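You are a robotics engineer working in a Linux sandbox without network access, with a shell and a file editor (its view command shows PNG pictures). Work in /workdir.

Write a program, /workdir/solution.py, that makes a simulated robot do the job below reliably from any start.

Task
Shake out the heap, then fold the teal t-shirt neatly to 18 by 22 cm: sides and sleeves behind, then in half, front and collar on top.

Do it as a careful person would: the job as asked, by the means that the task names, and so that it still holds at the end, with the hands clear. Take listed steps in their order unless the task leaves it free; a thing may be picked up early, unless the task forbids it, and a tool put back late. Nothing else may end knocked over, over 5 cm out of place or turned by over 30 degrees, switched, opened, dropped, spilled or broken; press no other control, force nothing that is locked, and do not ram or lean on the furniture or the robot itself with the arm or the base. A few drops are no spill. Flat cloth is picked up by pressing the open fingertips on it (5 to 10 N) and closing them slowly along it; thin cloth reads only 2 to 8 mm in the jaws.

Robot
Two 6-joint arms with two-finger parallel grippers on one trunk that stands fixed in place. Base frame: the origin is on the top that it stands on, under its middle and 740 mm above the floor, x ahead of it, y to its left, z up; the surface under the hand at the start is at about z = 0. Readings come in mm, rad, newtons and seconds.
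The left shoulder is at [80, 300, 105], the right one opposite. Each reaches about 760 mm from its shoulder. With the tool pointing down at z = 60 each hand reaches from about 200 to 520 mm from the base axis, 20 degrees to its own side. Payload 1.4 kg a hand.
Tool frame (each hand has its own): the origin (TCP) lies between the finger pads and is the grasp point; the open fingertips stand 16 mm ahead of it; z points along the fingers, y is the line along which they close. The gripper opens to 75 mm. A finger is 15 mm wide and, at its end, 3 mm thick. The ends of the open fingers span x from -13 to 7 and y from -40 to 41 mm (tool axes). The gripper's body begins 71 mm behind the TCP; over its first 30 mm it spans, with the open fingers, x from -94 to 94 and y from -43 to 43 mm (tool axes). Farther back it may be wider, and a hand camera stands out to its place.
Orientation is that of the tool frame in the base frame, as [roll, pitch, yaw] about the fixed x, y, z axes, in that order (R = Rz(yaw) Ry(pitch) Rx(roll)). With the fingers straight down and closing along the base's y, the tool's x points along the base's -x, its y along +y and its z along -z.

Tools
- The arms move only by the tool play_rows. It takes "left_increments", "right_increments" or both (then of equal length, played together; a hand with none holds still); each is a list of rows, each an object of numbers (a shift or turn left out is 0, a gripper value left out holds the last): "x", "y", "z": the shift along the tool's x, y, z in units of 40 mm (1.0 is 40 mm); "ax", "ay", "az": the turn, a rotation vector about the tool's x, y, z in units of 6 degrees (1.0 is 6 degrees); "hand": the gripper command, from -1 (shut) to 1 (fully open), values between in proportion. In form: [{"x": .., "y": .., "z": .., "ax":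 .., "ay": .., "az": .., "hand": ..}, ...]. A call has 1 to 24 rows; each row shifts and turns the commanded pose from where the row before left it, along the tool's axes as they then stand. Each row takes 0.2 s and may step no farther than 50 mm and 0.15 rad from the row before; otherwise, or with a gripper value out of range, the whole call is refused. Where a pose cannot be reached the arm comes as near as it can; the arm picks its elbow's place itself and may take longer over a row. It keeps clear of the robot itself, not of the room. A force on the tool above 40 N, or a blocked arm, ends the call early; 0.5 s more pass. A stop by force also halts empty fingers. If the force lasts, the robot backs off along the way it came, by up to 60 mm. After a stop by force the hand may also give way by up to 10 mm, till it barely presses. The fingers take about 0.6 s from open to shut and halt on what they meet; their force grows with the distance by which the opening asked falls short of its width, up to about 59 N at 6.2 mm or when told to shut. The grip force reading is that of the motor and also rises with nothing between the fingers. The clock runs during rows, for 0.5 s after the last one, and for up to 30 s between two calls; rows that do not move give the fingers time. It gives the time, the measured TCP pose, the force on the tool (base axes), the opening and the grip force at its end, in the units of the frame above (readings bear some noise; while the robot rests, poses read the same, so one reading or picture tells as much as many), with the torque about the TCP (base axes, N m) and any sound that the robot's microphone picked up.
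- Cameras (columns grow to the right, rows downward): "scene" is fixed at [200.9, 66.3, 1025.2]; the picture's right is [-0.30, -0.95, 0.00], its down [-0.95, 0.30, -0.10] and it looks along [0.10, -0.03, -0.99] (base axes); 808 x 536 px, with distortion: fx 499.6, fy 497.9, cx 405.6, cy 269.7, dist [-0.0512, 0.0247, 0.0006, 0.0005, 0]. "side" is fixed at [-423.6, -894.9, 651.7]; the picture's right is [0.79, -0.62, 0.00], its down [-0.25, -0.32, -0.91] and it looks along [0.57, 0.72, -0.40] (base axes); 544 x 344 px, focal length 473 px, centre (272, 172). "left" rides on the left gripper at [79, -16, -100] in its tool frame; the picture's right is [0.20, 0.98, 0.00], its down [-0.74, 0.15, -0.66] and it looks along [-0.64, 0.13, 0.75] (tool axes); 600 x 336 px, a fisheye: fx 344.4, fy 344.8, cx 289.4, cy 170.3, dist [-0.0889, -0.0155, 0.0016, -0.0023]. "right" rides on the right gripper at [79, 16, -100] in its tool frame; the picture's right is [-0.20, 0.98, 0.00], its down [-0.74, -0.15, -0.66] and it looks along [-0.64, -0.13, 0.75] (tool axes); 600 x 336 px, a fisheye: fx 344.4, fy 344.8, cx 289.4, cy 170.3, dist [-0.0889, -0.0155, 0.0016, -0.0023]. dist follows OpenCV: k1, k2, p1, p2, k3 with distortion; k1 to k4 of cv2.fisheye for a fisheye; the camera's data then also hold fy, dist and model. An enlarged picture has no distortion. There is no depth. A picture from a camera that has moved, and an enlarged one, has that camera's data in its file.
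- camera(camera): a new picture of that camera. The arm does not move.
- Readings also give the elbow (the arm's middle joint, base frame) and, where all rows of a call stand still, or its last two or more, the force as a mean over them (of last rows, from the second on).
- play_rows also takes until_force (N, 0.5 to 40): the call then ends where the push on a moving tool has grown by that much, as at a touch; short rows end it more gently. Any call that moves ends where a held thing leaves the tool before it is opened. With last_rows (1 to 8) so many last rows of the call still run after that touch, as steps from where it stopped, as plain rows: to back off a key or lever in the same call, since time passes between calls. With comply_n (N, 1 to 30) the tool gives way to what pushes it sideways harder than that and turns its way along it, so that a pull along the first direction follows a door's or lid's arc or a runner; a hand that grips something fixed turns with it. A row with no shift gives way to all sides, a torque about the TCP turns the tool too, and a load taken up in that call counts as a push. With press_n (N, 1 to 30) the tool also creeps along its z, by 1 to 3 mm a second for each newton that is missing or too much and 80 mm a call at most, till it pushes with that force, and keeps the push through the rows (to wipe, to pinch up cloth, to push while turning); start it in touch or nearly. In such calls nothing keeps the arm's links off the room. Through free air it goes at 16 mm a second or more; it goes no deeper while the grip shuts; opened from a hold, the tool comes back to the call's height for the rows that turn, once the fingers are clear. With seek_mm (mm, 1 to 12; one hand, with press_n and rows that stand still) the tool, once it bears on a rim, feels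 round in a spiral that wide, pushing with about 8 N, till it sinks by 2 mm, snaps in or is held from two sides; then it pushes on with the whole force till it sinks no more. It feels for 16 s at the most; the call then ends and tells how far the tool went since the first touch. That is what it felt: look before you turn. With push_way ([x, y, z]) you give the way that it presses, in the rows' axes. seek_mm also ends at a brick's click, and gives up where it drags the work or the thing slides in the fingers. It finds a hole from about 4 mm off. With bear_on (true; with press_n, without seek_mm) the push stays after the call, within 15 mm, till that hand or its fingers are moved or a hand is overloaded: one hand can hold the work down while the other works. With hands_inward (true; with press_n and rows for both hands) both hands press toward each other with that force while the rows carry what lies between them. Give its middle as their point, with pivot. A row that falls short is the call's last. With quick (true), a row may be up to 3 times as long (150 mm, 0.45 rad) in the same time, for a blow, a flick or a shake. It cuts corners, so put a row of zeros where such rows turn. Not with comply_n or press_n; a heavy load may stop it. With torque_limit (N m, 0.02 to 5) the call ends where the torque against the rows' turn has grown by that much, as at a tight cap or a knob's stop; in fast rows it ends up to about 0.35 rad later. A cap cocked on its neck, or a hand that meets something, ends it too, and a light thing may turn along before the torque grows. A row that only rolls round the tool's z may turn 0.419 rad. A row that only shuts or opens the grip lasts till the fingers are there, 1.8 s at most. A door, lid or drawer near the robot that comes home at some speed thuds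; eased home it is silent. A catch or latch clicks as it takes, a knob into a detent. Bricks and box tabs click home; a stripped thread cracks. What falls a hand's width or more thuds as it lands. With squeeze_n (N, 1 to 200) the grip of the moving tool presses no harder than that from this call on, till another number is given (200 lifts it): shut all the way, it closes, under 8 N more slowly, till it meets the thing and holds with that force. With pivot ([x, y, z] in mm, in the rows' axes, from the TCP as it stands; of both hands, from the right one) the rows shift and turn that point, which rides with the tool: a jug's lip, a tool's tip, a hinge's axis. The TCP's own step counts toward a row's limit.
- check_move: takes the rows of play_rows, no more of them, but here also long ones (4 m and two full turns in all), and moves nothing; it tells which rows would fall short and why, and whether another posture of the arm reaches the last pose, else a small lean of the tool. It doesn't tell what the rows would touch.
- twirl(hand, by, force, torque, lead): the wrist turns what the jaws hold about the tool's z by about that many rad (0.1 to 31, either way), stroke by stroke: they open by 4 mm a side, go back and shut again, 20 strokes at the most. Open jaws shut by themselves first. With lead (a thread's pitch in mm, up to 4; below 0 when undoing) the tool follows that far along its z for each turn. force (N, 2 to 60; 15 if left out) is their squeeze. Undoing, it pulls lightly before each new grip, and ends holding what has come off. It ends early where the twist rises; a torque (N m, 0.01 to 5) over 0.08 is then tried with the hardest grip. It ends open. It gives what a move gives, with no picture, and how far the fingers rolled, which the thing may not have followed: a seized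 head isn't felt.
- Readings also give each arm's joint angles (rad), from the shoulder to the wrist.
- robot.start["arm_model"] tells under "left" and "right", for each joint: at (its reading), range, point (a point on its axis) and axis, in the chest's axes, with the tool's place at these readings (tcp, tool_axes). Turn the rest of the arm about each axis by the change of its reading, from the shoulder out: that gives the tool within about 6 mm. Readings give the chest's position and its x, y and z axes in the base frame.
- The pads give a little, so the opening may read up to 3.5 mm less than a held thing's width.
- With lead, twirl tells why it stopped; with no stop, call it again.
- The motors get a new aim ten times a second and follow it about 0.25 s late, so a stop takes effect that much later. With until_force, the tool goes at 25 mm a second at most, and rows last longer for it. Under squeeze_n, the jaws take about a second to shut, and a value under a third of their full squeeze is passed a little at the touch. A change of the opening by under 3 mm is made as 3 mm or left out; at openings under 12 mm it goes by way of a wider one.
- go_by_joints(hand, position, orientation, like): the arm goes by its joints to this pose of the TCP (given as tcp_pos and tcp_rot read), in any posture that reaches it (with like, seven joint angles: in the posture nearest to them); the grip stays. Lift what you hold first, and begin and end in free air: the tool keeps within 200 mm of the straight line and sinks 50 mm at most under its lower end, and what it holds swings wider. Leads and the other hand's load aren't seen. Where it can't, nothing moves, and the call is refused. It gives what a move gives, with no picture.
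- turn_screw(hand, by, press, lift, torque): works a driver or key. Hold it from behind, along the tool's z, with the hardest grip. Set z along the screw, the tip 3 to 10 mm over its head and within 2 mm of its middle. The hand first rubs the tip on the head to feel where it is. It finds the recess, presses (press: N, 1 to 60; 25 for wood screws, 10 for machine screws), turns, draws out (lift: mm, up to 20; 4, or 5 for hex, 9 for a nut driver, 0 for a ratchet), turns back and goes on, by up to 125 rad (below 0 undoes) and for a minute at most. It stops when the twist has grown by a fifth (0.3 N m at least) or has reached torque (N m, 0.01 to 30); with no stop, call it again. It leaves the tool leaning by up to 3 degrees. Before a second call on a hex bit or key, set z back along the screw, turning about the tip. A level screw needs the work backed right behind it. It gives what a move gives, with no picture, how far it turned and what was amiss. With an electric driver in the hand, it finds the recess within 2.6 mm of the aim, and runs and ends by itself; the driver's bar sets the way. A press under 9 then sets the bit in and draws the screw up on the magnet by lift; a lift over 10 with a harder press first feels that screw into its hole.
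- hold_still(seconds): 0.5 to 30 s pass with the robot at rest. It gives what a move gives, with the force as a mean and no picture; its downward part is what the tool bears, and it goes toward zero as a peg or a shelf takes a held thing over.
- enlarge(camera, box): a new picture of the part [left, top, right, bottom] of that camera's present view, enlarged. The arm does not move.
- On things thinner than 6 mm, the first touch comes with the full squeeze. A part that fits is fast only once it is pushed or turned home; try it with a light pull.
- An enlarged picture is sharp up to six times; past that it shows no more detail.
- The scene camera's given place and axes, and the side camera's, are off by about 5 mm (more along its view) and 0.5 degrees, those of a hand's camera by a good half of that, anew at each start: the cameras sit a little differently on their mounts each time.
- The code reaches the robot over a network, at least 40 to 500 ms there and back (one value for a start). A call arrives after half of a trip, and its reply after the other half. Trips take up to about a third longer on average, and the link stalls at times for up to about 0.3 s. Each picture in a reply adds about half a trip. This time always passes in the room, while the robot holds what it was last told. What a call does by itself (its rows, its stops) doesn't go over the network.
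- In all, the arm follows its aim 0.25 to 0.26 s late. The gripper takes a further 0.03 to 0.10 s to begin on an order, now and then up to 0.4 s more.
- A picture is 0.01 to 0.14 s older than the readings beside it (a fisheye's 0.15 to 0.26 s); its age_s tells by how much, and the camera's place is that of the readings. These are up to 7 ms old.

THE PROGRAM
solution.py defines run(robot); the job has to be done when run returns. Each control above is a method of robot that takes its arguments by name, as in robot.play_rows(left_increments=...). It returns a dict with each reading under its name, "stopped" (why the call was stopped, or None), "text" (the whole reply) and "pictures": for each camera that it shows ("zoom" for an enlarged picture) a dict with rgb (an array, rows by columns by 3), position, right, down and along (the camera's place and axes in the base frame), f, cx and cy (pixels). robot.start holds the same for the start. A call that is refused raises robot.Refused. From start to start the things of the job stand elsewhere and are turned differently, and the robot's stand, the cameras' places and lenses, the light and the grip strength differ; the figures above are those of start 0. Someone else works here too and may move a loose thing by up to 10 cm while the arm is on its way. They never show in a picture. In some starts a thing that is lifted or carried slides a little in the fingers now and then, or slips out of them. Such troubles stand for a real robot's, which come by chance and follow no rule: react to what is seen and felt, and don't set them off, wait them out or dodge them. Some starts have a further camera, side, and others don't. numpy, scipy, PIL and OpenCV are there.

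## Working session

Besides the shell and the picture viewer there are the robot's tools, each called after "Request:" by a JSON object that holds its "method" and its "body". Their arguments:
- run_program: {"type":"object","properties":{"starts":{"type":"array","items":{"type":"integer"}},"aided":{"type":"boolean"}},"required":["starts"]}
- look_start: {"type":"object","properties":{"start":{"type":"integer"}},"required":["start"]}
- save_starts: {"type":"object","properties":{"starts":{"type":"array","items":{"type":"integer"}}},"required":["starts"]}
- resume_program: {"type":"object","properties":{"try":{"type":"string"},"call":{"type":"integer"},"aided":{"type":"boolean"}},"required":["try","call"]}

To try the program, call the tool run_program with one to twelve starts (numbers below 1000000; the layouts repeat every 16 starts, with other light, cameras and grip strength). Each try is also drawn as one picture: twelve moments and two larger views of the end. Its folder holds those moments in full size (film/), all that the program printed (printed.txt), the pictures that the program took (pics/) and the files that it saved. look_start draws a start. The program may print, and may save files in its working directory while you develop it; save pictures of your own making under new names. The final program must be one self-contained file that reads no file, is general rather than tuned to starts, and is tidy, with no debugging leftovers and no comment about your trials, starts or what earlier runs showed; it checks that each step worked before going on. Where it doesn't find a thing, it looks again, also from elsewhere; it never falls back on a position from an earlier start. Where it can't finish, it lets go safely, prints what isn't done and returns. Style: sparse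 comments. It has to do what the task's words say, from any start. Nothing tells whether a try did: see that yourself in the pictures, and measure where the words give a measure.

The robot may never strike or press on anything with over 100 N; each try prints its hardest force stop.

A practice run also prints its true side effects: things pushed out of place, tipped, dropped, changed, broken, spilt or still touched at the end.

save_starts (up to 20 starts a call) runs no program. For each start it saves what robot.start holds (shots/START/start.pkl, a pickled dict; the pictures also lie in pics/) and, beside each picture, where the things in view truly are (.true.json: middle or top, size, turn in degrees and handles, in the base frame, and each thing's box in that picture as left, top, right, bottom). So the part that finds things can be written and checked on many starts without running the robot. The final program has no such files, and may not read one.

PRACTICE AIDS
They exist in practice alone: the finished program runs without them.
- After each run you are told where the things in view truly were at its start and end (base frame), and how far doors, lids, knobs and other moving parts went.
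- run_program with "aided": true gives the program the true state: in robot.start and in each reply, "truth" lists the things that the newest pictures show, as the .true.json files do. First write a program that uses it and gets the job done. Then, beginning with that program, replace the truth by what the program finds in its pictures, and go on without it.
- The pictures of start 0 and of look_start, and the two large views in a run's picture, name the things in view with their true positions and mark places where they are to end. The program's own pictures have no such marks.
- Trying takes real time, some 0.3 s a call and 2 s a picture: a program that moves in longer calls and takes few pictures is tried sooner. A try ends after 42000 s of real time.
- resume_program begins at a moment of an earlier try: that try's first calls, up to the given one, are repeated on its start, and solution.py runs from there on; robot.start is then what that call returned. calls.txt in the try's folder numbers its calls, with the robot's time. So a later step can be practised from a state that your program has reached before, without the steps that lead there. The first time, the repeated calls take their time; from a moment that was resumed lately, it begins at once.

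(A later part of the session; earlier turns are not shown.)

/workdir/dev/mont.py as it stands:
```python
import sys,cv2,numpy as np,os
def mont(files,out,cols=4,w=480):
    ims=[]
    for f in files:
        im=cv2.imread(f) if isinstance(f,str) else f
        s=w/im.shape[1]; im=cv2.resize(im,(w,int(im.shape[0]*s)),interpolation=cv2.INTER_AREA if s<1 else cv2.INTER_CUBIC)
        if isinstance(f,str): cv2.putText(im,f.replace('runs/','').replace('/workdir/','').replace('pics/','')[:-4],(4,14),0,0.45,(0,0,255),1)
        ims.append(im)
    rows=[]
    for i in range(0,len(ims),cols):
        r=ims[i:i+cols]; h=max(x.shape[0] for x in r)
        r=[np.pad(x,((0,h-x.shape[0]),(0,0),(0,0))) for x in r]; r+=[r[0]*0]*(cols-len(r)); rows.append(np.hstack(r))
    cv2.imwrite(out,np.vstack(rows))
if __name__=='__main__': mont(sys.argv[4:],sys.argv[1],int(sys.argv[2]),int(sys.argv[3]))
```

```bash
cd /workdir; for s in 0 1 6 9; do echo "=== $s"; cut -c1-210 runs/021_start$s/log.txt | grep -v -E '^#[0-9]+ \[.*(take_tail|spread|regrip|survey|let_go)' | tail -n +2 | sed 's/np.float64//g'; done
```

```text
=== 0
#2    v01_take_hold area 25817 print 0 open 0.19 top 97.0 [[152, -132, 2], [178, -78, 1], [181, -18, 1], [213, -169, 1], [205, -95, 61]]
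    pinch left [190.51 -19.62] closing -39 fingers [-0. -0. -1.]
#3 [6.0|19] grasp l [191 -17  87] e[1 2 2] F[-2  4 -1] o50.0 f0 t0
#5 [8.2|50] grasp l [191 -23   3] e[ 1 -3 10] F[-1  0  6] o49.8 f0 t1
#6 [10.6|122] grasp l [194 -25   3] e[ 3 -5 10] F[ 1 -2  6] o3.4 f59 t2
#9    v02_take_tail area 48462 print 0 open 0.35 top 130.0 [[274, -123, 8], [253, 93, 2], [281, 308, 88], [298, -25, 1], [338, 212, 2]]
    pinch right [ 280.   -105.75] closing -142 fingers [-0.  0. -1.]
#10 [23.8|487] grasp r [ 282 -104    3] e[ 2  2 10] F[0 0 8] o44.9 f0 t-1
#11 [29.6|707] grasp r [ 287 -101    4] e[ 7  5 11] F[1 0 7] o4.7 f10 t-2
#16    v03_spread area 45210 print 0 open 0.31 top 96.0 [[448, -221, 60], [373, -46, 9], [473, 220, 47], [370, -86, 1], [459, 147, 2]]
#18    v04_regrip area 49932 print 0 open 0.36 top 96.0 [[453, -232, 10], [373, -46, 9], [473, 221, 47], [371, -86, 1], [458, 151, 2]]
    pinch right [385.74 -85.36] closing 130 fingers [ 0.  0. -1.]
#19 [46.8|1223] grasp r [387 -84   4] e[ 1  1 11] F[0 0 5] o42.1 f0 t0
#20 [52.7|1399] grasp r [387 -85   4] e[ 2  0 11] F[1 2 6] o5.0 f9 t0
#25    v05_spread area 35530 print 0 open 0.3 top 94.0 [[393, -249, 22], [454, -154, 44], [470, 175, 47], [452, -179, 45], [453, 57, 2]]
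#29    v06_take_tail area 55048 print 3488 open 0.38 top 111.0 [[165, -89, 6], [335, -148, 2], [211, 126, 14], [269, -308, 90], [192, -115, 15]]
    pinch left [219.92 112.43] closing 13 fingers [ 0. -0. -1.]
#30 [77.9|2254] grasp l [220 110   2] e[ 0 -2  9] F[0 1 8] o45.0 f0 t-0
#31 [79.9|2301] grasp l [217 111   2] e[-3 -1  9] F[ 0 -1  9] o3.1 f59 t-1
#36    v07_spread area 74569 print 245 open 0.51 top 81.0 [[288, -157, 2], [299, 139, 2], [451, 223, 49], [458, -222, 48], [424, 7, 6]]
#38    v08_take_hold area 81491 print 0 open 0.57 top 39.0 [[292, -159, 2], [300, 139, 2], [477, 242, 14], [475, -225, 3], [424, 10, 6]]
    pinch left [313.56 129.32] closing 45 fingers [ 0. -0. -1.]
    pinch right [ 309.22 -141.  ] closing 135 fingers [ 0.  0. -1.]
#39 [95.8|2637] grasp l [310 131  87] e[-3  2  2] F[-3  2  1] o40.0 f0 t-0 | r [ 308 -143   87] e[-1 -2  2] F[-2 -3 -2] o40.0 f0 t0
#41 [98.0|2655] grasp l [315 127   2] e[ 1 -2  9] F[ 0 -1  7] o39.8 f0 t-0 | r [ 312 -141    2] e[2 0 9] F[-2  0  5] o40.0 f0 t0
#42 [103.8|2811] grasp l [315 127   2] e[ 1 -2  9] F[-1  1  5] o3.4 f10 t-0 | r [ 311 -139    3] e[ 2  2 10] F[0 1 6] o3.8 f16 t0
#43 [107.9|2893] lay_by_hem l [329 132 493] e[-1 -7  3] F[ 0 -1 -2] o2.9 f8 t-0 | r [ 332 -136  492] e[2 3 2] F[ 1  0 -2] o3.8 f16 t0
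#45 [114.9|3033] lay_by_hem l [ 85 131   5] e[ 1 -9  7] F[ 1  0 10] o2.8 f6 t-1 | r [  87 -130    5] e[3 9 7] F[ 1 -1  7] o3.7 f16 t1
#46    v09_lay_by_hem area 111621 print 0 open 0.87 top 33.0 [[66, -149, 1], [82, 144, 1], [384, 133, 1], [374, -151, 1], [486, 4, 2]]
#47 [119.0|3103] lay_by_hem l [291 412 163] e[ 1  2 -2] F[-2 -1 -3] o74.6 f0 t0 | r [ 292 -412  165] e[ 2 -2  0] F[-3  2 -3] o74.6 f0 t-0
#48    v10_lay_by_hem area 131663 print 0 open 0.89 top 33.0 [[65, -151, 4], [71, 134, 2], [380, 133, 1], [374, -151, 1], [484, 6, 2]]
flat? [67.81 -1.9 ] [1.   0.01] 426.67250938946546 152.38696963953467 2.6156709149464916 182.117723509571
#50    v11_fold_side area 131658 print 0 open 0.89 top 33.0 [[65, -151, 4], [71, 134, 2], [380, 133, 1], [374, -151, 1], [484, 6, 2]]
frame [67.82 -1.84] [1.   0.01] 426.66212985694415
    pinch left [367.89 175.08] closing 50 fingers [ 0.16 -0.13 -0.98]
    pinch right [111.52 142.08] closing 91 fingers [-0.29 -0.   -0.96]
#53 [124.2|3124] grasp l [364 178  62] e[-4  3  2] F[-2  2 -2] o35.8 f0 t0 | r [112 138  61] e[ 1 -4  1] F[1 0 0] o35.8 f0 t0
#55 [126.2|3143] grasp l [371 175   5] e[ 3  0 12] F[0 1 9] o35.6 f0 t1 | r [112 143   8] e[ 1  1 15] F[2 2 5] o35.8 f1 t1
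#56 [127.5|3176] grasp l [370 173   5] e[ 2 -2 12] F[-1  0  6] o2.8 f59 t0 | r [109 141   8] e[-3 -1 15] F[2 1 6] o2.5 f59 t1
#57 [130.2|3248] turn_over l [365  61  27] e[-4  2  2] F[-2  4 -1] o2.6 f58 t5 | r [115  77  19] e[ 3  2 -1] F[1 2 0] o2.4 f59 t42
#58    v12_turn_over area 65527 print 0 open 0.73 top 55.0 [[55, -141, 5], [99, 92, 30], [385, 87, 23], [367, -146, 1], [479, 12, 2]]
excess {'left': (10.009154832722938), 'right': (8.057448020236151)}
#59 [132.0|3297] turn_over l [366  43  27] e[-3  1  2] F[-4  4 -1] o2.6 f59 t5 | r [115  64  20] e[2 4 0] F[ 0  2 -1] o2.4 f59 t42
#60    v13_turn_over area 63160 print 0 open 0.7 top 54.0 [[55, -141, 5], [98, 79, 31], [386, 68, 23], [367, -146, 1], [480, 12, 2]]
excess {'left': (-3.2500783944480136), 'right': (-0.9243777936874391)}
#61 [141.0|3470] turn_over l [292 411 166] e[2 1 1] F[-1 -1 -2] o74.8 f0 t0 | r [ 294 -407  166] e[4 3 1] F[-2  1 -3] o75.0 f0 t0
#62    v14_fold_side area 103920 print 0 open 0.71 top 43.0 [[55, -141, 5], [75, 48, 24], [389, 70, 24], [367, -146, 1], [479, 12, 2]]
frame [55.82 10.35] [ 1.   -0.02] 433.0774008963702
    pinch right [ 359.93 -177.19] closing 130 fingers [ 0.16  0.13 -0.98]
    pinch left [  97.68 -136.1 ] closing 89 fingers [-0.29  0.01 -0.96]
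#65 [145.1|3484] grasp l [  99 -136   65] e[1 0 5] F[-1  4  0] o35.8 f0 t-1 | r [ 356 -182   61] e[-4 -4  1] F[-3 -1 -2] o36.0 f0 t-0
#67 [147.1|3502] grasp l [  97 -140    9] e[-1 -4 16] F[ 3 -4  6] o35.8 f0 t-2 | r [ 364 -177    3] e[ 4  0 10] F[2 0 7] o36.0 f0 t-0
#68 [148.3|3537] grasp l [  96 -138    9] e[-2 -2 16] F[ 2 -1  4] o2.8 f59 t-1 | r [ 361 -172    3] e[ 1  5 10] F[-1  0  7] o2.3 f60 t1
#69 [151.1|3624] turn_over l [ 99 -70  23] e[ 0 -6  3] F[ 1 -2  2] o2.6 f59 t-44 | r [356 -51  28] e[-6 -4  3] F[-4 -3 -1] o2.3 f58 t-5
#70    v15_turn_over area 39465 print 0 open 0.51 top 43.0 [[59, -73, 27], [72, 30, 22], [382, 63, 25], [369, -62, 21], [474, 6, 2]]
excess {'right': (4.682686749627615), 'left': (-7.994950796689371)}
#71 [152.6|3668] turn_over l [ 99 -70  23] e[ 0 -6  3] F[ 1 -2  0] o2.6 f58 t-44 | r [359 -42  28] e[-4 -3  3] F[-3 -4  0] o2.3 f59 t-5
#72    v16_turn_over area 37328 print 0 open 0.51 top 43.0 [[60, -73, 27], [72, 30, 22], [382, 63, 25], [371, -53, 21], [474, 6, 2]]
excess {'right': (3.0253310672568237), 'left': (-13.211109596293525)}
#73 [161.6|3841] turn_over l [289 409 163] e[-1 -1 -2] F[-2  0 -3] o74.5 f0 t-0 | r [ 291 -410  165] e[1 0 0] F[1 0 0] o74.6 f0 t-0
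#74    v17_take_shoulders area 68907 print 0 open 0.48 top 42.0 [[53, -17, 19], [79, 64, 22], [386, 64, 25], [362, -48, 25], [471, -1, 2]]
strip [60.17 42.06] [ 0.99 -0.14] 421.4545977390514 [array([77.54, 91.94]), array([75.3 , 92.12])]
    pinch left [463.59  65.36] closing 37 fingers [ 0.33 -0.43 -0.84]
    pinch right [437.58 -89.26] closing 127 fingers [ 0.43  0.33 -0.84]
#76 [164.8|3850] grasp l [464  71  63] e[1 5 3] F[2 0 0] o36.5 f0 t0 | r [433 -96  59] e[-4 -7 -1] F[-1 -1  0] o35.6 f0 t-0
#78 [166.7|3866] grasp l [475  62  15] e[11 -4 22] F[0 0 6] o36.5 f0 t1 | r [446 -87   8] e[ 8  2 15] F[0 0 4] o35.6 f0 t-0
#79 [168.0|3889] grasp l [473  59  14] e[10 -6 21] F[-1  0  5] o1.7 f59 t1 | r [446 -85   9] e[ 9  5 16] F[0 1 2] o2.2 f59 t0
#80 [169.6|3918] fold_in_half l [497  53  18] e[-2 -3  4] F[-1  0  0] o1.7 f58 t1 | r [469 -88  16] e[-3  1  2] F[-3 -1 -1] o2.2 f59 t0
#81    v18_fold_in_half area 72829 print 0 open 0.52 top 40.0 [[77, -39, 27], [106, 73, 22], [421, 57, 26], [397, -58, 25], [504, -10, 2]]
hem [85.46 38.52]
plan refused left hand would fall short: row 11, 12, 13, 14 (row 11: the arm would meet the robot's body; short by 23.0 mm and 0.209 rad; another posture of the arm reaches the last pose)
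    ? arms apart (14, 'row', 19, 'balls', 5, 5)
plan refused left hand would fall short: row 11, 12, 13 (row 11: the arm would meet the robot's body; short by 86.0 mm and 0.297 rad; another posture of the arm reaches the last pose)
plan refused left hand would fall short: row 11 (row 11: the arm would meet the robot's body; short by 63.0 mm and 0.017 rad; another posture of the arm reaches the last pose)
Traceback (most recent call last):
  File "solution.py", line 988, in run
    try: experiment(Job(Spy(robot)))
         ~~~~~~~~~~^^^^^^^^^^^^^^^^^
  File "solution.py", line 997, in experiment
    job.fold_in_half()
    ~~~~~~~~~~~~~~~~^^
  File "solution.py", line 908, in fold_in_half
    self.turn_over(self.choose(HalfFold(arms, frame, posture) for posture in HalfFold.POSTURES))
                   ~~~~~~~~~~~^^^^^^^^^^^^^^^^^^^^^^^^^^^^^^^^^^^^^^^^^^^^^^^^^^^^^^^^^^^^^^^^^
  File "solution.py", line 848, in choose
    raise Setback("the fold is out of reach")
<run_path>.Setback: the fold is out of reach

=== 1
#2    v01_take_hold area 28084 print 0 open 0.19 top 97.0 [[200, -353, 2], [222, -298, 1], [221, -237, 1], [264, -386, 1], [250, -312, 61]]
    pinch left [ 235.04 -239.22] closing -13 fingers [-0.13 -0.54 -0.83]
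#3 [5.8|17] grasp l [ 238 -236   90] e[3 3 5] F[-3  6 -2] o50.0 f0 t1
#5 [8.2|40] grasp l [ 238 -238   15] e[ 3  1 22] F[3 0 9] o50.0 f0 t0
#6 [9.7|72] grasp l [ 236 -240   15] e[ 1 -1 22] F[0 1 6] o2.5 f60 t-0
#9    v02_take_tail area 59101 print 0 open 0.41 top 111.0 [[219, -124, 2], [249, 62, 2], [278, 312, 80], [333, -63, 18], [290, 180, 2]]
    pinch right [ 224.59 -111.01] closing 178 fingers [ 0.  0. -1.]
#10 [22.0|339] grasp r [ 226 -108    3] e[ 1  3 10] F[ 1  2 11] o45.0 f0 t0
#11 [24.1|395] grasp r [ 223 -110    3] e[-1  2 10] F[-1  0  8] o3.0 f60 t0
#16    v03_spread area 57564 print 0 open 0.37 top 78.0 [[445, -226, 65], [365, -67, 6], [459, 223, 50], [318, -88, 4], [436, 143, 2]]
#18    v04_regrip area 57078 print 0 open 0.39 top 77.0 [[463, -239, 2], [366, -67, 6], [460, 222, 49], [319, -89, 4], [436, 143, 2]]
    pinch right [341.56 -85.42] closing 126 fingers [ 0.  0. -1.]
#19 [40.1|897] grasp r [343 -83   3] e[ 1  3 10] F[1 0 4] o42.0 f0 t0
#20 [46.0|1045] grasp r [342 -83   3] e[ 1  3 10] F[1 1 4] o3.8 f13 t0
#26    v05_spread area 73490 print 0 open 0.48 top 79.0 [[288, -157, 2], [341, 132, 2], [461, 197, 54], [445, -202, 61], [460, 29, 23]]
#28    v06_take_hold area 75850 print 0 open 0.52 top 45.0 [[288, -157, 2], [341, 132, 2], [464, 173, 26], [481, -218, 8], [461, 28, 23]]
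    pinch left [345.99 119.15] closing 37 fingers [ 0. -0. -1.]
    pinch right [ 306.31 -143.32] closing 128 fingers [ 0.  0. -1.]
#29 [63.8|1361] grasp l [343 120  88] e[-3  1  3] F[-4  3 -2] o39.7 f0 t-0 | r [ 304 -146   85] e[-2 -3  0] F[-2 -1 -2] o40.1 f0 t0
#31 [66.0|1382] grasp l [347 117   2] e[ 1 -2  9] F[ 0 -1  7] o39.7 f0 t-0 | r [ 309 -142    2] e[2 2 9] F[-1  0  6] o40.1 f0 t0
#32 [71.9|1565] grasp l [349 118   3] e[ 3 -1 10] F[ 0 -1  4] o2.9 f12 t1 | r [ 309 -140    2] e[2 3 9] F[0 1 6] o4.2 f20 t0
#33 [76.1|1678] lay_by_hem l [330 128 493] e[ 0 -9  3] F[ 2  0 -2] o2.5 f9 t-0 | r [ 325 -134  490] e[-5  3  0] F[ 0  1 -3] o4.2 f19 t1
#35 [83.2|1938] lay_by_hem l [ 99 130   5] e[ 1 -7  7] F[0 0 6] o2.5 f9 t-1 | r [  98 -131    4] e[0 5 6] F[ 0  1 10] o4.0 f19 t1
#36    v07_lay_by_hem area 107857 print 0 open 0.84 top 25.0 [[80, -149, 11], [92, 141, 1], [398, 143, 1], [382, -118, 1], [492, 19, 2]]
#37 [87.3|2076] lay_by_hem l [289 411 166] e[-1  1  1] F[-2 -2 -1] o75.0 f0 t0 | r [ 289 -410  164] e[-1  0 -1] F[-1  2 -2] o75.0 f0 t-0
#38    v08_lay_by_hem area 131883 print 0 open 0.88 top 24.0 [[80, -154, 3], [86, 137, 2], [398, 143, 1], [382, -118, 1], [492, 19, 2]]
flat? [81.35 -3.1 ] [1.   0.04] 428.41985880394617 153.66423847951387 4.007764300205764 179.98035467831284
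#40    v09_fold_side area 131892 print 0 open 0.88 top 24.0 [[80, -154, 3], [86, 137, 2], [398, 143, 1], [382, -118, 1], [492, 19, 2]]
frame [81.32 -3.02] [1.   0.04] 428.43582576899666
    pinch left [376.7  183.38] closing 52 fingers [ 0.16 -0.13 -0.98]
    pinch right [119.74 144.71] closing 93 fingers [-0.29 -0.01 -0.96]
#43 [92.8|2096] grasp l [372 187  61] e[-4  4  1] F[-3  2 -1] o35.9 f0 t0 | r [120 143  59] e[ 0 -2 -1] F[-3 -7 -3] o35.9 f0 t2
#45 [95.2|2124] grasp l [380 185   6] e[ 3  1 13] F[ 0  1 11] o35.9 f0 t0 | r [117 147  11] e[-2  3 18] F[1 0 5] o35.9 f0 t1
#46 [96.5|2158] grasp l [379 181   6] e[ 2 -2 13] F[0 0 6] o2.9 f60 t-0 | r [116 145  11] e[-3  0 18] F[2 1 6] o2.3 f60 t1
#47 [99.2|2221] turn_over l [377  73  27] e[-5  2  2] F[-3  3 -1] o2.9 f60 t5 | r [124  76  19] e[ 1  4 -1] F[2 2 2] o2.1 f60 t42
#48    v10_turn_over area 66370 print 0 open 0.71 top 55.0 [[74, -147, 2], [94, 87, 14], [399, 98, 10], [381, -117, 1], [490, 22, 2]]
excess {'left': (22.91473296264467), 'right': (-0.7487135762667982)}
#49 [101.3|2279] turn_over l [378  32  27] e[-5  1  2] F[-4  4  0] o2.9 f60 t5 | r [123  75  19] e[ 0  3 -1] F[1 2 0] o2.1 f60 t42
#50    v11_turn_over area 55582 print 0 open 0.67 top 49.0 [[74, -147, 2], [94, 87, 13], [401, 58, 9], [381, -117, 1], [491, 21, 2]]
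excess {'left': (-8.8742309139737), 'right': (2.389482842394156)}
#51 [105.9|2375] turn_over l [286 412 164] e[-4  2 -1] F[-2 -1 -2] o74.7 f0 t0 | r [ 287 -408  164] e[-3  2 -1] F[-2  2 -2] o75.0 f0 t1
#52    v12_fold_side area 95510 print 0 open 0.65 top 42.0 [[75, -150, 3], [91, 38, 22], [399, 61, 11], [381, -117, 1], [491, 21, 2]]
frame [ 83.09 -11.04] [1.   0.04] 424.57786400695556
    pinch right [ 388.37 -162.69] closing 133 fingers [ 0.15  0.14 -0.98]
    pinch left [ 132.81 -140.15] closing 92 fingers [-0.29 -0.01 -0.96]
#55 [110.4|2388] grasp l [ 137 -140   66] e[4 0 6] F[-2  4 -1] o35.7 f0 t-1 | r [ 380 -167   61] e[-8 -4  1] F[-3 -1 -2] o35.9 f0 t-0
#57 [112.5|2408] grasp l [ 135 -142    9] e[ 2 -2 16] F[ 3 -2  6] o35.7 f0 t-1 | r [ 389 -162    4] e[ 1  0 11] F[ 0 -1  8] o35.9 f0 t-0
#58 [114.2|2458] grasp l [ 133 -139    9] e[ 0  1 16] F[0 4 4] o2.5 f60 t-1 | r [ 388 -160    4] e[ 0  3 11] F[0 1 5] o2.3 f60 t0
#59 [116.9|2539] turn_over l [ 133 -106   19] e[ 2 -5  2] F[ 2 -2  1] o2.3 f60 t-43 | r [380 -73  26] e[-6 -2  1] F[-5 -3 -1] o2.3 f60 t-5
#60    v13_turn_over area 44285 print 0 open 0.52 top 48.0 [[107, -150, 16], [88, 39, 21], [394, 55, 12], [380, -106, 18], [485, 18, 2]]
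excess {'right': (1.8547445578925856), 'left': (3.992405849874692)}
#61 [118.6|2602] turn_over l [133 -99  19] e[ 2 -6  2] F[ 0 -4 -1] o2.3 f60 t-43 | r [380 -71  26] e[-5 -2  1] F[-4 -4 -1] o2.3 f60 t-5
#62    v14_turn_over area 43127 print 0 open 0.51 top 48.0 [[112, -145, 19], [89, 39, 21], [394, 55, 11], [378, -103, 18], [485, 18, 2]]
excess {'right': (0.42705827330009427), 'left': (-1.7824539622188702)}
#63 [127.7|2762] turn_over l [290 408 166] e[ 0 -2  1] F[-2 -1 -2] o75.0 f0 t-1 | r [ 286 -411  163] e[-4 -1 -2] F[-2  2 -2] o75.0 f0 t-0
#64    v15_take_shoulders area 69356 print 0 open 0.48 top 42.0 [[71, -80, 8], [92, 56, 21], [396, 56, 11], [362, -103, 19], [483, 9, 2]]
strip [77.22 19.56] [ 1.   -0.09] 417.0913673421543 [array([80.22, 94.63]), array([72.27, 96.09])]
    pinch left [484.95  68.23] closing 40 fingers [ 0.35 -0.42 -0.84]
    pinch right [444.23 -95.31] closing 130 fingers [ 0.42  0.35 -0.84]
#66 [131.0|2772] grasp l [485  74  58] e[ 0  6 -2] F[-2  3  0] o35.9 f0 t0 | r [439 -97  61] e[-6 -2  1] F[-3 -2 -1] o35.9 f0 t-0
< truncated lines 152-178 >
...early: stopped in row 3 (left hand): the held thing left the tool; the commanded pose is now the measured one

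=== 6
#2    v01_take_hold area 25293 print 0 open 0.19 top 97.0 [[251, -178, 2], [265, -119, 1], [254, -59, 1], [320, -200, 1], [295, -129, 61]]
    pinch left [263.33 -53.44] closing -26 fingers [-0. -0. -1.]
#3 [5.2|16] grasp l [262 -54  87] e[-2 -1  2] F[-2  6 -2] o50.0 f0 t0
#5 [6.9|47] grasp l [263 -60   3] e[-1 -7 10] F[ 1 -2  4] o50.0 f0 t0
#6 [12.6|247] grasp l [259 -56   3] e[-4 -2 10] F[ 0 -2  4] o6.0 f23 t-1
#9    v02_take_tail area 43128 print 0 open 0.28 top 143.0 [[189, -12, 7], [227, 112, 2], [280, 312, 92], [297, 98, 1], [307, 288, 49]]
    pinch right [202.93  -8.44] closing 95 fingers [ 0.  0. -1.]
#10 [23.9|622] grasp r [207  -4   4] e[ 4  4 11] F[ 0 -1  7] o44.8 f0 t1
#11 [29.5|928] grasp r [207   0   5] e[ 4  8 12] F[0 2 6] o7.2 f10 t2
#15    v03_take_tail area 57572 print 0 open 0.41 top 123.0 [[266, -300, 98], [309, -126, 1], [182, 89, 6], [345, -109, 1], [300, 13, 2]]
    pinch left [184.81  73.45] closing 50 fingers [ 0. -0. -1.]
#16 [42.5|1284] grasp l [186  72   3] e[ 1 -1 10] F[1 0 8] o44.8 f0 t-1
#17 [44.4|1336] grasp l [185  71   3] e[ 0 -3 10] F[2 0 8] o3.6 f54 t-1
#22    v04_spread area 44720 print 0 open 0.33 top 84.0 [[446, -210, 52], [376, -50, 12], [450, 214, 56], [387, -157, 1], [419, 88, 2]]
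#26    v05_take_tail area 47344 print 0 open 0.33 top 115.0 [[278, -133, 2], [247, 60, 2], [266, 309, 98], [274, -84, 10], [352, 152, 2]]
    pinch right [ 286.29 -114.98] closing 141 fingers [ 0.  0. -1.]
#27 [67.5|2185] grasp r [ 288 -111    2] e[1 4 9] F[0 2 7] o44.8 f0 t0
#28 [73.2|2426] grasp r [ 290 -113    2] e[3 2 9] F[1 0 6] o7.2 f14 t-1
#33    v06_spread area 48524 print 0 open 0.35 top 97.0 [[453, -220, 57], [377, -62, 10], [454, 220, 58], [402, -177, 1], [434, 62, 8]]
#35    v07_regrip area 55228 print 0 open 0.38 top 78.0 [[453, -223, 2], [376, -61, 9], [454, 220, 58], [402, -176, 1], [430, 67, 7]]
    pinch right [ 405.01 -168.03] closing 146 fingers [ 0.  0. -1.]
#36 [87.5|2794] grasp r [ 408 -166    2] e[3 2 9] F[1 0 3] o42.4 f0 t-0
#37 [93.2|2932] grasp r [ 410 -167    2] e[5 1 9] F[2 0 4] o5.2 f11 t-1
#42    v08_spread area 70892 print 602 open 0.49 top 79.0 [[295, -171, 2], [313, 145, 10], [456, 215, 59], [454, -218, 55], [445, 7, 12]]
#44    v09_take_hold area 81228 print 379 open 0.57 top 37.0 [[295, -171, 2], [313, 145, 10], [495, 231, 14], [481, -233, 7], [443, 6, 11]]
    pinch left [328.7  126.78] closing 42 fingers [ 0. -0. -1.]
    pinch right [ 311.39 -152.3 ] closing 132 fingers [ 0.  0. -1.]
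#45 [107.6|3181] grasp l [328 130  86] e[-1  3  1] F[-4  2  0] o40.0 f0 t-0 | r [ 308 -152   86] e[-3  1  1] F[-2  0 -1] o40.0 f0 t0
#47 [109.3|3197] grasp l [331 126   3] e[ 2 -1 10] F[2 0 8] o40.0 f0 t0 | r [ 312 -149    1] e[1 4 8] F[1 0 7] o40.0 f0 t0
#48 [115.0|3338] grasp l [330 124   2] e[ 1 -3  9] F[ 0 -1  7] o2.4 f17 t-0 | r [ 312 -149    2] e[0 4 9] F[0 1 4] o3.6 f15 t0
#49 [119.1|3428] lay_by_hem l [329 134 489] e[-1 -8 -1] F[ 0  1 -6] o2.4 f17 t-1 | r [ 320 -141  489] e[-10   2  -1] F[ 0  1 -2] o3.6 f15 t-0
    ? arms apart (13, 'row', 22, 'balls', 5, 5)
#51 [125.5|3580] lay_by_hem l [ 99 136   4] e[ 1 -7  6] F[ 0 -2  4] o2.4 f17 t0 | r [  98 -136    4] e[0 6 6] F[1 3 6] o3.6 f15 t0
#52    v10_lay_by_hem area 114542 print 0 open 0.87 top 34.0 [[85, -161, 15], [79, 151, 10], [363, 153, 7], [395, -143, 1], [494, 23, 2]]
#53 [133.7|3750] lay_by_hem l [292 408 166] e[ 2 -2  1] F[-2 -1 -2] o75.2 f0 t0 | r [ 291 -407  165] e[1 3 0] F[-1  1 -1] o74.4 f0 t-1
#54    v11_lay_by_hem area 132915 print 0 open 0.9 top 34.0 [[80, -163, 3], [72, 146, 12], [364, 152, 7], [396, -143, 1], [494, 23, 2]]
flat? [75.03 -7.23] [1.   0.07] 429.50419910484635 154.27191639435142 3.9494299766854226 188.51509968883084
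#56    v12_fold_side area 132936 print 0 open 0.9 top 34.0 [[80, -163, 3], [72, 146, 12], [364, 152, 7], [396, -143, 1], [494, 23, 2]]
frame [75.03 -7.31] [1.   0.07] 429.5183047506917
    pinch left [366.62 192.61] closing 53 fingers [ 0.17 -0.13 -0.98]
    pinch right [110.29 136.94] closing 94 fingers [-0.29 -0.02 -0.96]
#59 [137.5|3765] grasp l [365 197  61] e[-2  4  1] F[-1  1 -1] o36.0 f0 t0 | r [118 136  62] e[ 8 -1  2] F[-2 -6 -2] o35.6 f0 t3
#61 [139.0|3782] grasp l [371 194   4] e[ 5  1 11] F[-1  1  8] o36.0 f0 t1 | r [114 140   7] e[ 4  3 14] F[2 4 5] o35.6 f0 t1
#62 [140.5|3817] grasp l [370 191   4] e[ 3 -1 11] F[ 0 -1  4] o3.2 f55 t-0 | r [113 137   8] e[ 2  1 15] F[1 0 5] o3.2 f54 t1
#63 [143.2|3876] turn_over l [372  67  27] e[-3  1  2] F[ 0  2 -1] o3.2 f54 t6 | r [115  77  19] e[ 0  3 -1] F[ 3  4 -1] o3.2 f54 t43
#64    v13_turn_over area 63124 print 0 open 0.7 top 56.0 [[76, -159, 4], [83, 84, 34], [378, 76, 8], [393, -141, 1], [492, 27, 2]]
excess {'left': (1.8575341694477459), 'right': (-15.783906114675055)}
#65 [147.2|3929] turn_over l [291 407 165] e[ 1 -3  0] F[-2 -1 -2] o75.2 f0 t0 | r [ 289 -405  162] e[-1  5 -3] F[-2  2 -2] o74.8 f0 t1
#66    v14_fold_side area 96755 print 0 open 0.66 top 39.0 [[77, -162, 3], [80, 4, 26], [374, 75, 16], [393, -141, 1], [490, 28, 2]]
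frame [ 73.   -48.33] [0.98 0.19] 438.60150078747404
Traceback (most recent call last):
  File "solution.py", line 988, in run
    try: experiment(Job(Spy(robot)))
         ~~~~~~~~~~^^^^^^^^^^^^^^^^^
  File "solution.py", line 996, in experiment
    job.fold_side('right', ('left',))
    ~~~~~~~~~~~~~^^^^^^^^^^^^^^^^^^^^
  File "solution.py", line 868, in fold_side
    fold = self.choose((SideFold(self.arms, view, frame, side, inset, posture) for posture in SideFold.POSTURES),
  File "solution.py", line 845, in choose
    if self.arms.reaches(*(step(fold) for step in lead), *fold.carry, fold.step(end), *fold.leave(end)):
       ~~~~~~~~~~~~~~~~~^^^^^^^^^^^^^^^^^^^^^^^^^^^^^^^^^^^^^^^^^^^^^^^^^^^^^^^^^^^^^^^^^^^^^^^^^^^^^^^
  File "solution.py", line 254, in reaches
    for side, poses in self.path(steps).items():
                       ~~~~~~~~~^^^^^^^
  File "solution.py", line 973, in path
    out = _path(self, steps); least = (999,)
  File "solution.py", line 225, in path
    legs[side] = start, end, first, turn_between(first, last)
                                    ~~~~~~~~~~~~^^^^^^^^^^^^^
  File "solution.py", line 46, in turn_between
    return Rotation.from_matrix(axes.T @ other).as_rotvec()
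           ~~~~~~~~~~~~~~~~~~~~^^^^^^^^^^^^^^^^
  File "scipy/spatial/transform/_rotation.pyx", line 1159, in scipy.spatial.transform._rotation.Rotation.from_matrix
numpy.linalg.LinAlgError: SVD did not converge

=== 9
#2    v01_take_hold area 26920 print 0 open 0.19 top 97.0 [[204, -273, 2], [231, -219, 1], [235, -159, 1], [265, -311, 1], [258, -236, 61]]
    pinch left [ 245.85 -159.05] closing 137 fingers [-0.08 -0.09 -0.99]
#3 [5.8|17] grasp l [ 247 -156   88] e[1 3 3] F[ 2 -2  1] o50.0 f0 t-2
#5 [7.8|41] grasp l [ 248 -160    2] e[ 2 -1  9] F[0 0 0] o50.0 f0 t-1
#6 [9.8|103] grasp l [ 248 -161    2] e[ 2 -2  9] F[-2  2  2] o6.5 f34 t-1
#9    v02_take_tail area 43256 print 5695 open 0.3 top 120.0 [[250, -67, 4], [275, 108, 3], [301, 319, 88], [244, -3, 4], [256, 240, 2]]
    pinch right [246.18 -46.41] closing -168 fingers [-0.  0. -1.]
#10 [23.2|627] grasp r [247 -44   3] e[ 1  3 10] F[-1  0  9] o44.8 f0 t-0
#11 [29.0|987] grasp r [252 -42   2] e[6 5 9] F[0 1 6] o4.3 f16 t-2
#16    v03_spread area 57220 print 6301 open 0.4 top 88.0 [[450, -204, 69], [409, -1, 1], [486, 199, 60], [286, -45, 1], [392, 182, 7]]
#18    v04_regrip area 60702 print 6026 open 0.43 top 89.0 [[500, -218, 5], [410, 1, 2], [487, 199, 60], [286, -45, 2], [391, 183, 7]]
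    pinch right [304.17 -43.29] closing 124 fingers [ 0.  0. -1.]
#19 [44.4|1428] grasp r [307 -41   3] e[ 3  2 10] F[1 1 6] o42.1 f0 t0
#20 [50.2|1642] grasp r [307 -42   3] e[ 3  1 10] F[1 1 6] o4.6 f8 t0
#26    v05_spread area 65481 print 0 open 0.44 top 87.0 [[285, -128, 2], [310, 173, 2], [487, 181, 60], [454, -186, 56], [419, 52, 22]]
#28    v06_take_hold area 70910 print 0 open 0.49 top 44.0 [[285, -128, 2], [310, 173, 2], [511, 215, 2], [465, -190, 9], [424, 53, 24]]
    pinch left [317.22 160.  ] closing 45 fingers [ 0. -0. -1.]
    pinch right [ 299.81 -107.57] closing 135 fingers [ 0.  0. -1.]
#29 [67.0|2221] grasp l [316 161  85] e[-1  1  0] F[-3  2 -1] o40.0 f0 t-0 | r [ 295 -111   85] e[-5 -3  0] F[-2 -3 -2] o40.0 f0 t0
#31 [69.1|2236] grasp l [320 158   2] e[ 3 -2  9] F[0 0 8] o40.0 f0 t-0 | r [ 299 -107    2] e[-1  1  9] F[0 0 5] o40.0 f0 t0
#32 [74.9|2402] grasp l [321 158   2] e[ 3 -2  9] F[-1  0  6] o3.5 f18 t-0 | r [ 296 -104    2] e[-3  4  9] F[-1  0  6] o3.0 f14 t1
#33 [78.9|2507] lay_by_hem l [327 129 488] e[-3 -9 -2] F[ 0 -1 -3] o3.5 f18 t-0 | r [ 334 -139  493] e[ 4 -2  3] F[-1  2 -3] o3.0 f13 t1
#35 [85.6|2670] lay_by_hem l [ 98 131   3] e[ 0 -7  5] F[ 0 -1  2] o3.2 f16 t-1 | r [  96 -132    3] e[-2  6  5] F[ 1 -1  8] o3.0 f13 t1
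#36    v07_lay_by_hem area 114296 print 0 open 0.86 top 32.0 [[86, -156, 9], [75, 139, 14], [376, 192, 4], [392, -127, 1], [485, 29, 2]]
#37 [89.0|2724] lay_by_hem l [289 407 163] e[-1 -3 -2] F[-1 -1  0] o75.1 f0 t0 | r [ 289 -410  163] e[-1  0 -2] F[-2  3 -2] o75.1 f0 t-0
#38    v08_lay_by_hem area 131384 print 0 open 0.89 top 33.0 [[76, -153, 2], [67, 148, 4], [376, 192, 4], [392, -127, 1], [485, 29, 2]]
flat? [74.81 -6.36] [1.   0.08] 422.7294213635265 153.0377845280236 5.859056048107348 190.70504984739003
#40    v09_fold_side area 131370 print 0 open 0.89 top 33.0 [[76, -153, 2], [67, 148, 4], [376, 192, 4], [392, -127, 1], [485, 29, 2]]
frame [74.79 -6.43] [1.   0.08] 422.80081502646476
    pinch left [357.36 191.43] closing 54 fingers [ 0.17 -0.12 -0.98]
    pinch right [107.62 143.78] closing 95 fingers [-0.29 -0.02 -0.96]
#43 [93.8|2740] grasp l [354 194  64] e[-3  2  4] F[ 1 -1  1] o35.9 f0 t0 | r [112 147  65] e[4 3 5] F[-2 -7 -1] o35.9 f0 t2
#45 [95.7|2758] grasp l [361 191   3] e[ 4  0 10] F[0 0 9] o35.9 f0 t1 | r [109 146   6] e[ 2  2 13] F[-1 -3  2] o35.9 f0 t1
#46 [98.1|2821] grasp l [361 188   3] e[ 4 -3 10] F[0 0 6] o3.8 f52 t-0 | r [108 141   6] e[ 0 -2 13] F[ 0 -3  3] o2.7 f52 t0
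#47 [100.7|2892] turn_over l [362  80  26] e[-4  4  1] F[-3  2  0] o3.8 f52 t5 | r [112  72  17] e[-2  3 -3] F[ 2  2 -1] o2.4 f52 t42
#48    v10_turn_over area 66507 print 0 open 0.71 top 44.0 [[74, -155, 2], [77, 87, 32], [365, 79, 10], [391, -127, 1], [484, 30, 2]]
excess {'left': (0.3768841488892276), 'right': (12.038409831007293)}
#49 [102.4|2936] turn_over l [363  78  26] e[-4  3  1] F[-2  2  0] o3.8 f52 t5 | r [115  53  18] e[ 0  5 -2] F[0 2 1] o2.4 f52 t42
#50    v11_turn_over area 67037 print 0 open 0.7 top 44.0 [[74, -156, 2], [76, 67, 38], [365, 76, 10], [391, -127, 1], [484, 30, 2]]
excess {'left': (-2.5197792169089097), 'right': (6.835732040508255)}
#51 [103.8|2976] turn_over l [363  78  26] e[-4  3  1] F[-1  2  0] o3.8 f52 t5 | r [116  42  18] e[ 0  5 -2] F[ 0  3 -2] o2.4 f52 t42
#52    v12_turn_over area 67746 print 0 open 0.7 top 44.0 [[74, -156, 2], [77, 55, 36], [365, 76, 10], [391, -127, 1], [484, 30, 2]]
excess {'left': (-3.1940813119314937), 'right': (4.485996153010127)}
#53 [105.3|3025] turn_over l [363  78  26] e[-4  2  1] F[-1  1  0] o3.8 f52 t5 | r [118  34  19] e[ 1  5 -1] F[ 1  3 -1] o2.4 f52 t42
#54 [108.9|3087] turn_over l [291 409 166] e[ 1 -1  1] F[-2 -1 -1] o74.8 f0 t0 | r [ 291 -405  162] e[ 1  5 -3] F[ 0  1 -1] o75.1 f0 t0
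#55    v13_fold_side area 104143 print 0 open 0.7 top 46.0 [[77, -162, 2], [70, 11, 17], [372, 77, 18], [391, -127, 1], [484, 30, 2]]
frame [65.47 -6.17] [1.   0.07] 430.6629267332872
    pinch right [ 383.7  -164.55] closing 135 fingers [ 0.15  0.15 -0.98]
    pinch left [ 121.22 -149.63] closing 94 fingers [-0.29 -0.02 -0.96]
#58 [112.9|3100] grasp l [ 119 -147   60] e[-2  2  0] F[-3  5 -2] o35.6 f0 t-0 | r [ 379 -170   61] e[-5 -6  1] F[-2 -1 -1] o35.9 f0 t-0
#60 [114.8|3118] grasp l [ 119 -153    5] e[-2 -3 12] F[ 1 -2  5] o35.9 f0 t-1 | r [ 387 -166    6] e[ 3 -1 13] F[1 0 9] o35.9 f0 t-1
#61 [116.0|3148] grasp l [ 119 -153    5] e[-2 -3 12] F[ 1 -1  1] o0.0 f40 t-1 | r [ 384 -161    6] e[ 1  3 13] F[-1  0  8] o2.2 f52 t1
setback: the left hand holds no cloth
#63    v14_fold_side area 104255 print 0 open 0.71 top 46.0 [[75, -170, 2], [71, 8, 17], [372, 77, 19], [386, -118, 1], [484, 30, 2]]
frame [65.26 -8.95] [1.   0.08] 431.65591045785175
    ? arms apart (9, 'row', 8, 'balls', 6, 9)
    pinch right [ 384.55 -147.74] closing 136 fingers [ 0.15  0.15 -0.98]
    pinch left [ 122.32 -151.77] closing 95 fingers [-0.29 -0.02 -0.96]
    ? arms apart (9, 'row', 8, 'balls', 6, 9)
#66 [123.6|3211] grasp l [ 126 -145   64] e[3 7 4] F[-1  6 -2] o35.9 f0 t0 | r [ 381 -154   62] e[-3 -6  2] F[-1 -1 -1] o35.9 f0 t-0
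#68 [125.4|3228] grasp l [ 125 -152    6] e[ 2  0 13] F[0 0 3] o35.9 f0 t-1 | r [ 389 -149    6] e[ 4 -1 13] F[0 0 8] o35.9 f0 t-1
#69 [126.6|3260] grasp l [ 123 -151    5] e[ 1  0 12] F[1 1 1] o0.0 f41 t-1 | r [ 387 -146    6] e[ 3  2 13] F[0 1 9] o3.5 f52 t0
setback: the left hand holds no cloth
#71    v15_fold_side area 102594 print 0 open 0.7 top 46.0 [[71, -172, 2], [67, 1, 17], [368, 74, 19], [386, -114, 1], [482, 30, 2]]
frame [ 61.88 -16.1 ] [1.  0.1] 432.48562350929484
    ? arms apart (5, 'row', 8, 'balls', 6, 9)
    pinch right [ 382.98 -142.47] closing 137 fingers [ 0.14  0.15 -0.98]
    pinch left [ 120.71 -157.28] closing 96 fingers [-0.29 -0.03 -0.96]
    ? arms apart (5, 'row', 8, 'balls', 6, 9)
#74 [134.4|3325] grasp l [ 123 -153   64] e[2 4 4] F[0 1 0] o35.9 f0 t-0 | r [ 378 -149   61] e[-5 -6  1] F[-3 -1 -1] o35.9 f0 t-0
#76 [136.2|3342] grasp l [ 121 -160    5] e[ 0 -3 12] F[ 1 -1  4] o35.9 f0 t-1 | r [ 384 -145    6] e[ 1 -2 13] F[ 1 -1  9] o35.9 f0 t-1
#77 [137.6|3380] grasp l [ 121 -160    4] e[ 0 -3 11] F[0 0 3] o0.0 f40 t-1 | r [ 383 -140    5] e[ 0  2 12] F[-1 -1  8] o3.2 f52 t1
setback: the left hand holds no cloth
Traceback (most recent call last):
  File "solution.py", line 988, in run
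    try: experiment(Job(Spy(robot)))
         ~~~~~~~~~~^^^^^^^^^^^^^^^^^
  File "solution.py", line 996, in experiment
    job.fold_side('right', ('left',))
    ~~~~~~~~~~~~~^^^^^^^^^^^^^^^^^^^^
  File "solution.py", line 878, in fold_side
    raise Setback(f"the {side} edge could not be picked up")
<run_path>.Setback: the right edge could not be picked up
```

```bash
cd /workdir; python3 dev/mont.py /tmp/m.png 7 280 runs/021_start0/v*.jpg runs/021_start1/v*.jpg
```

```text
(no output)
```

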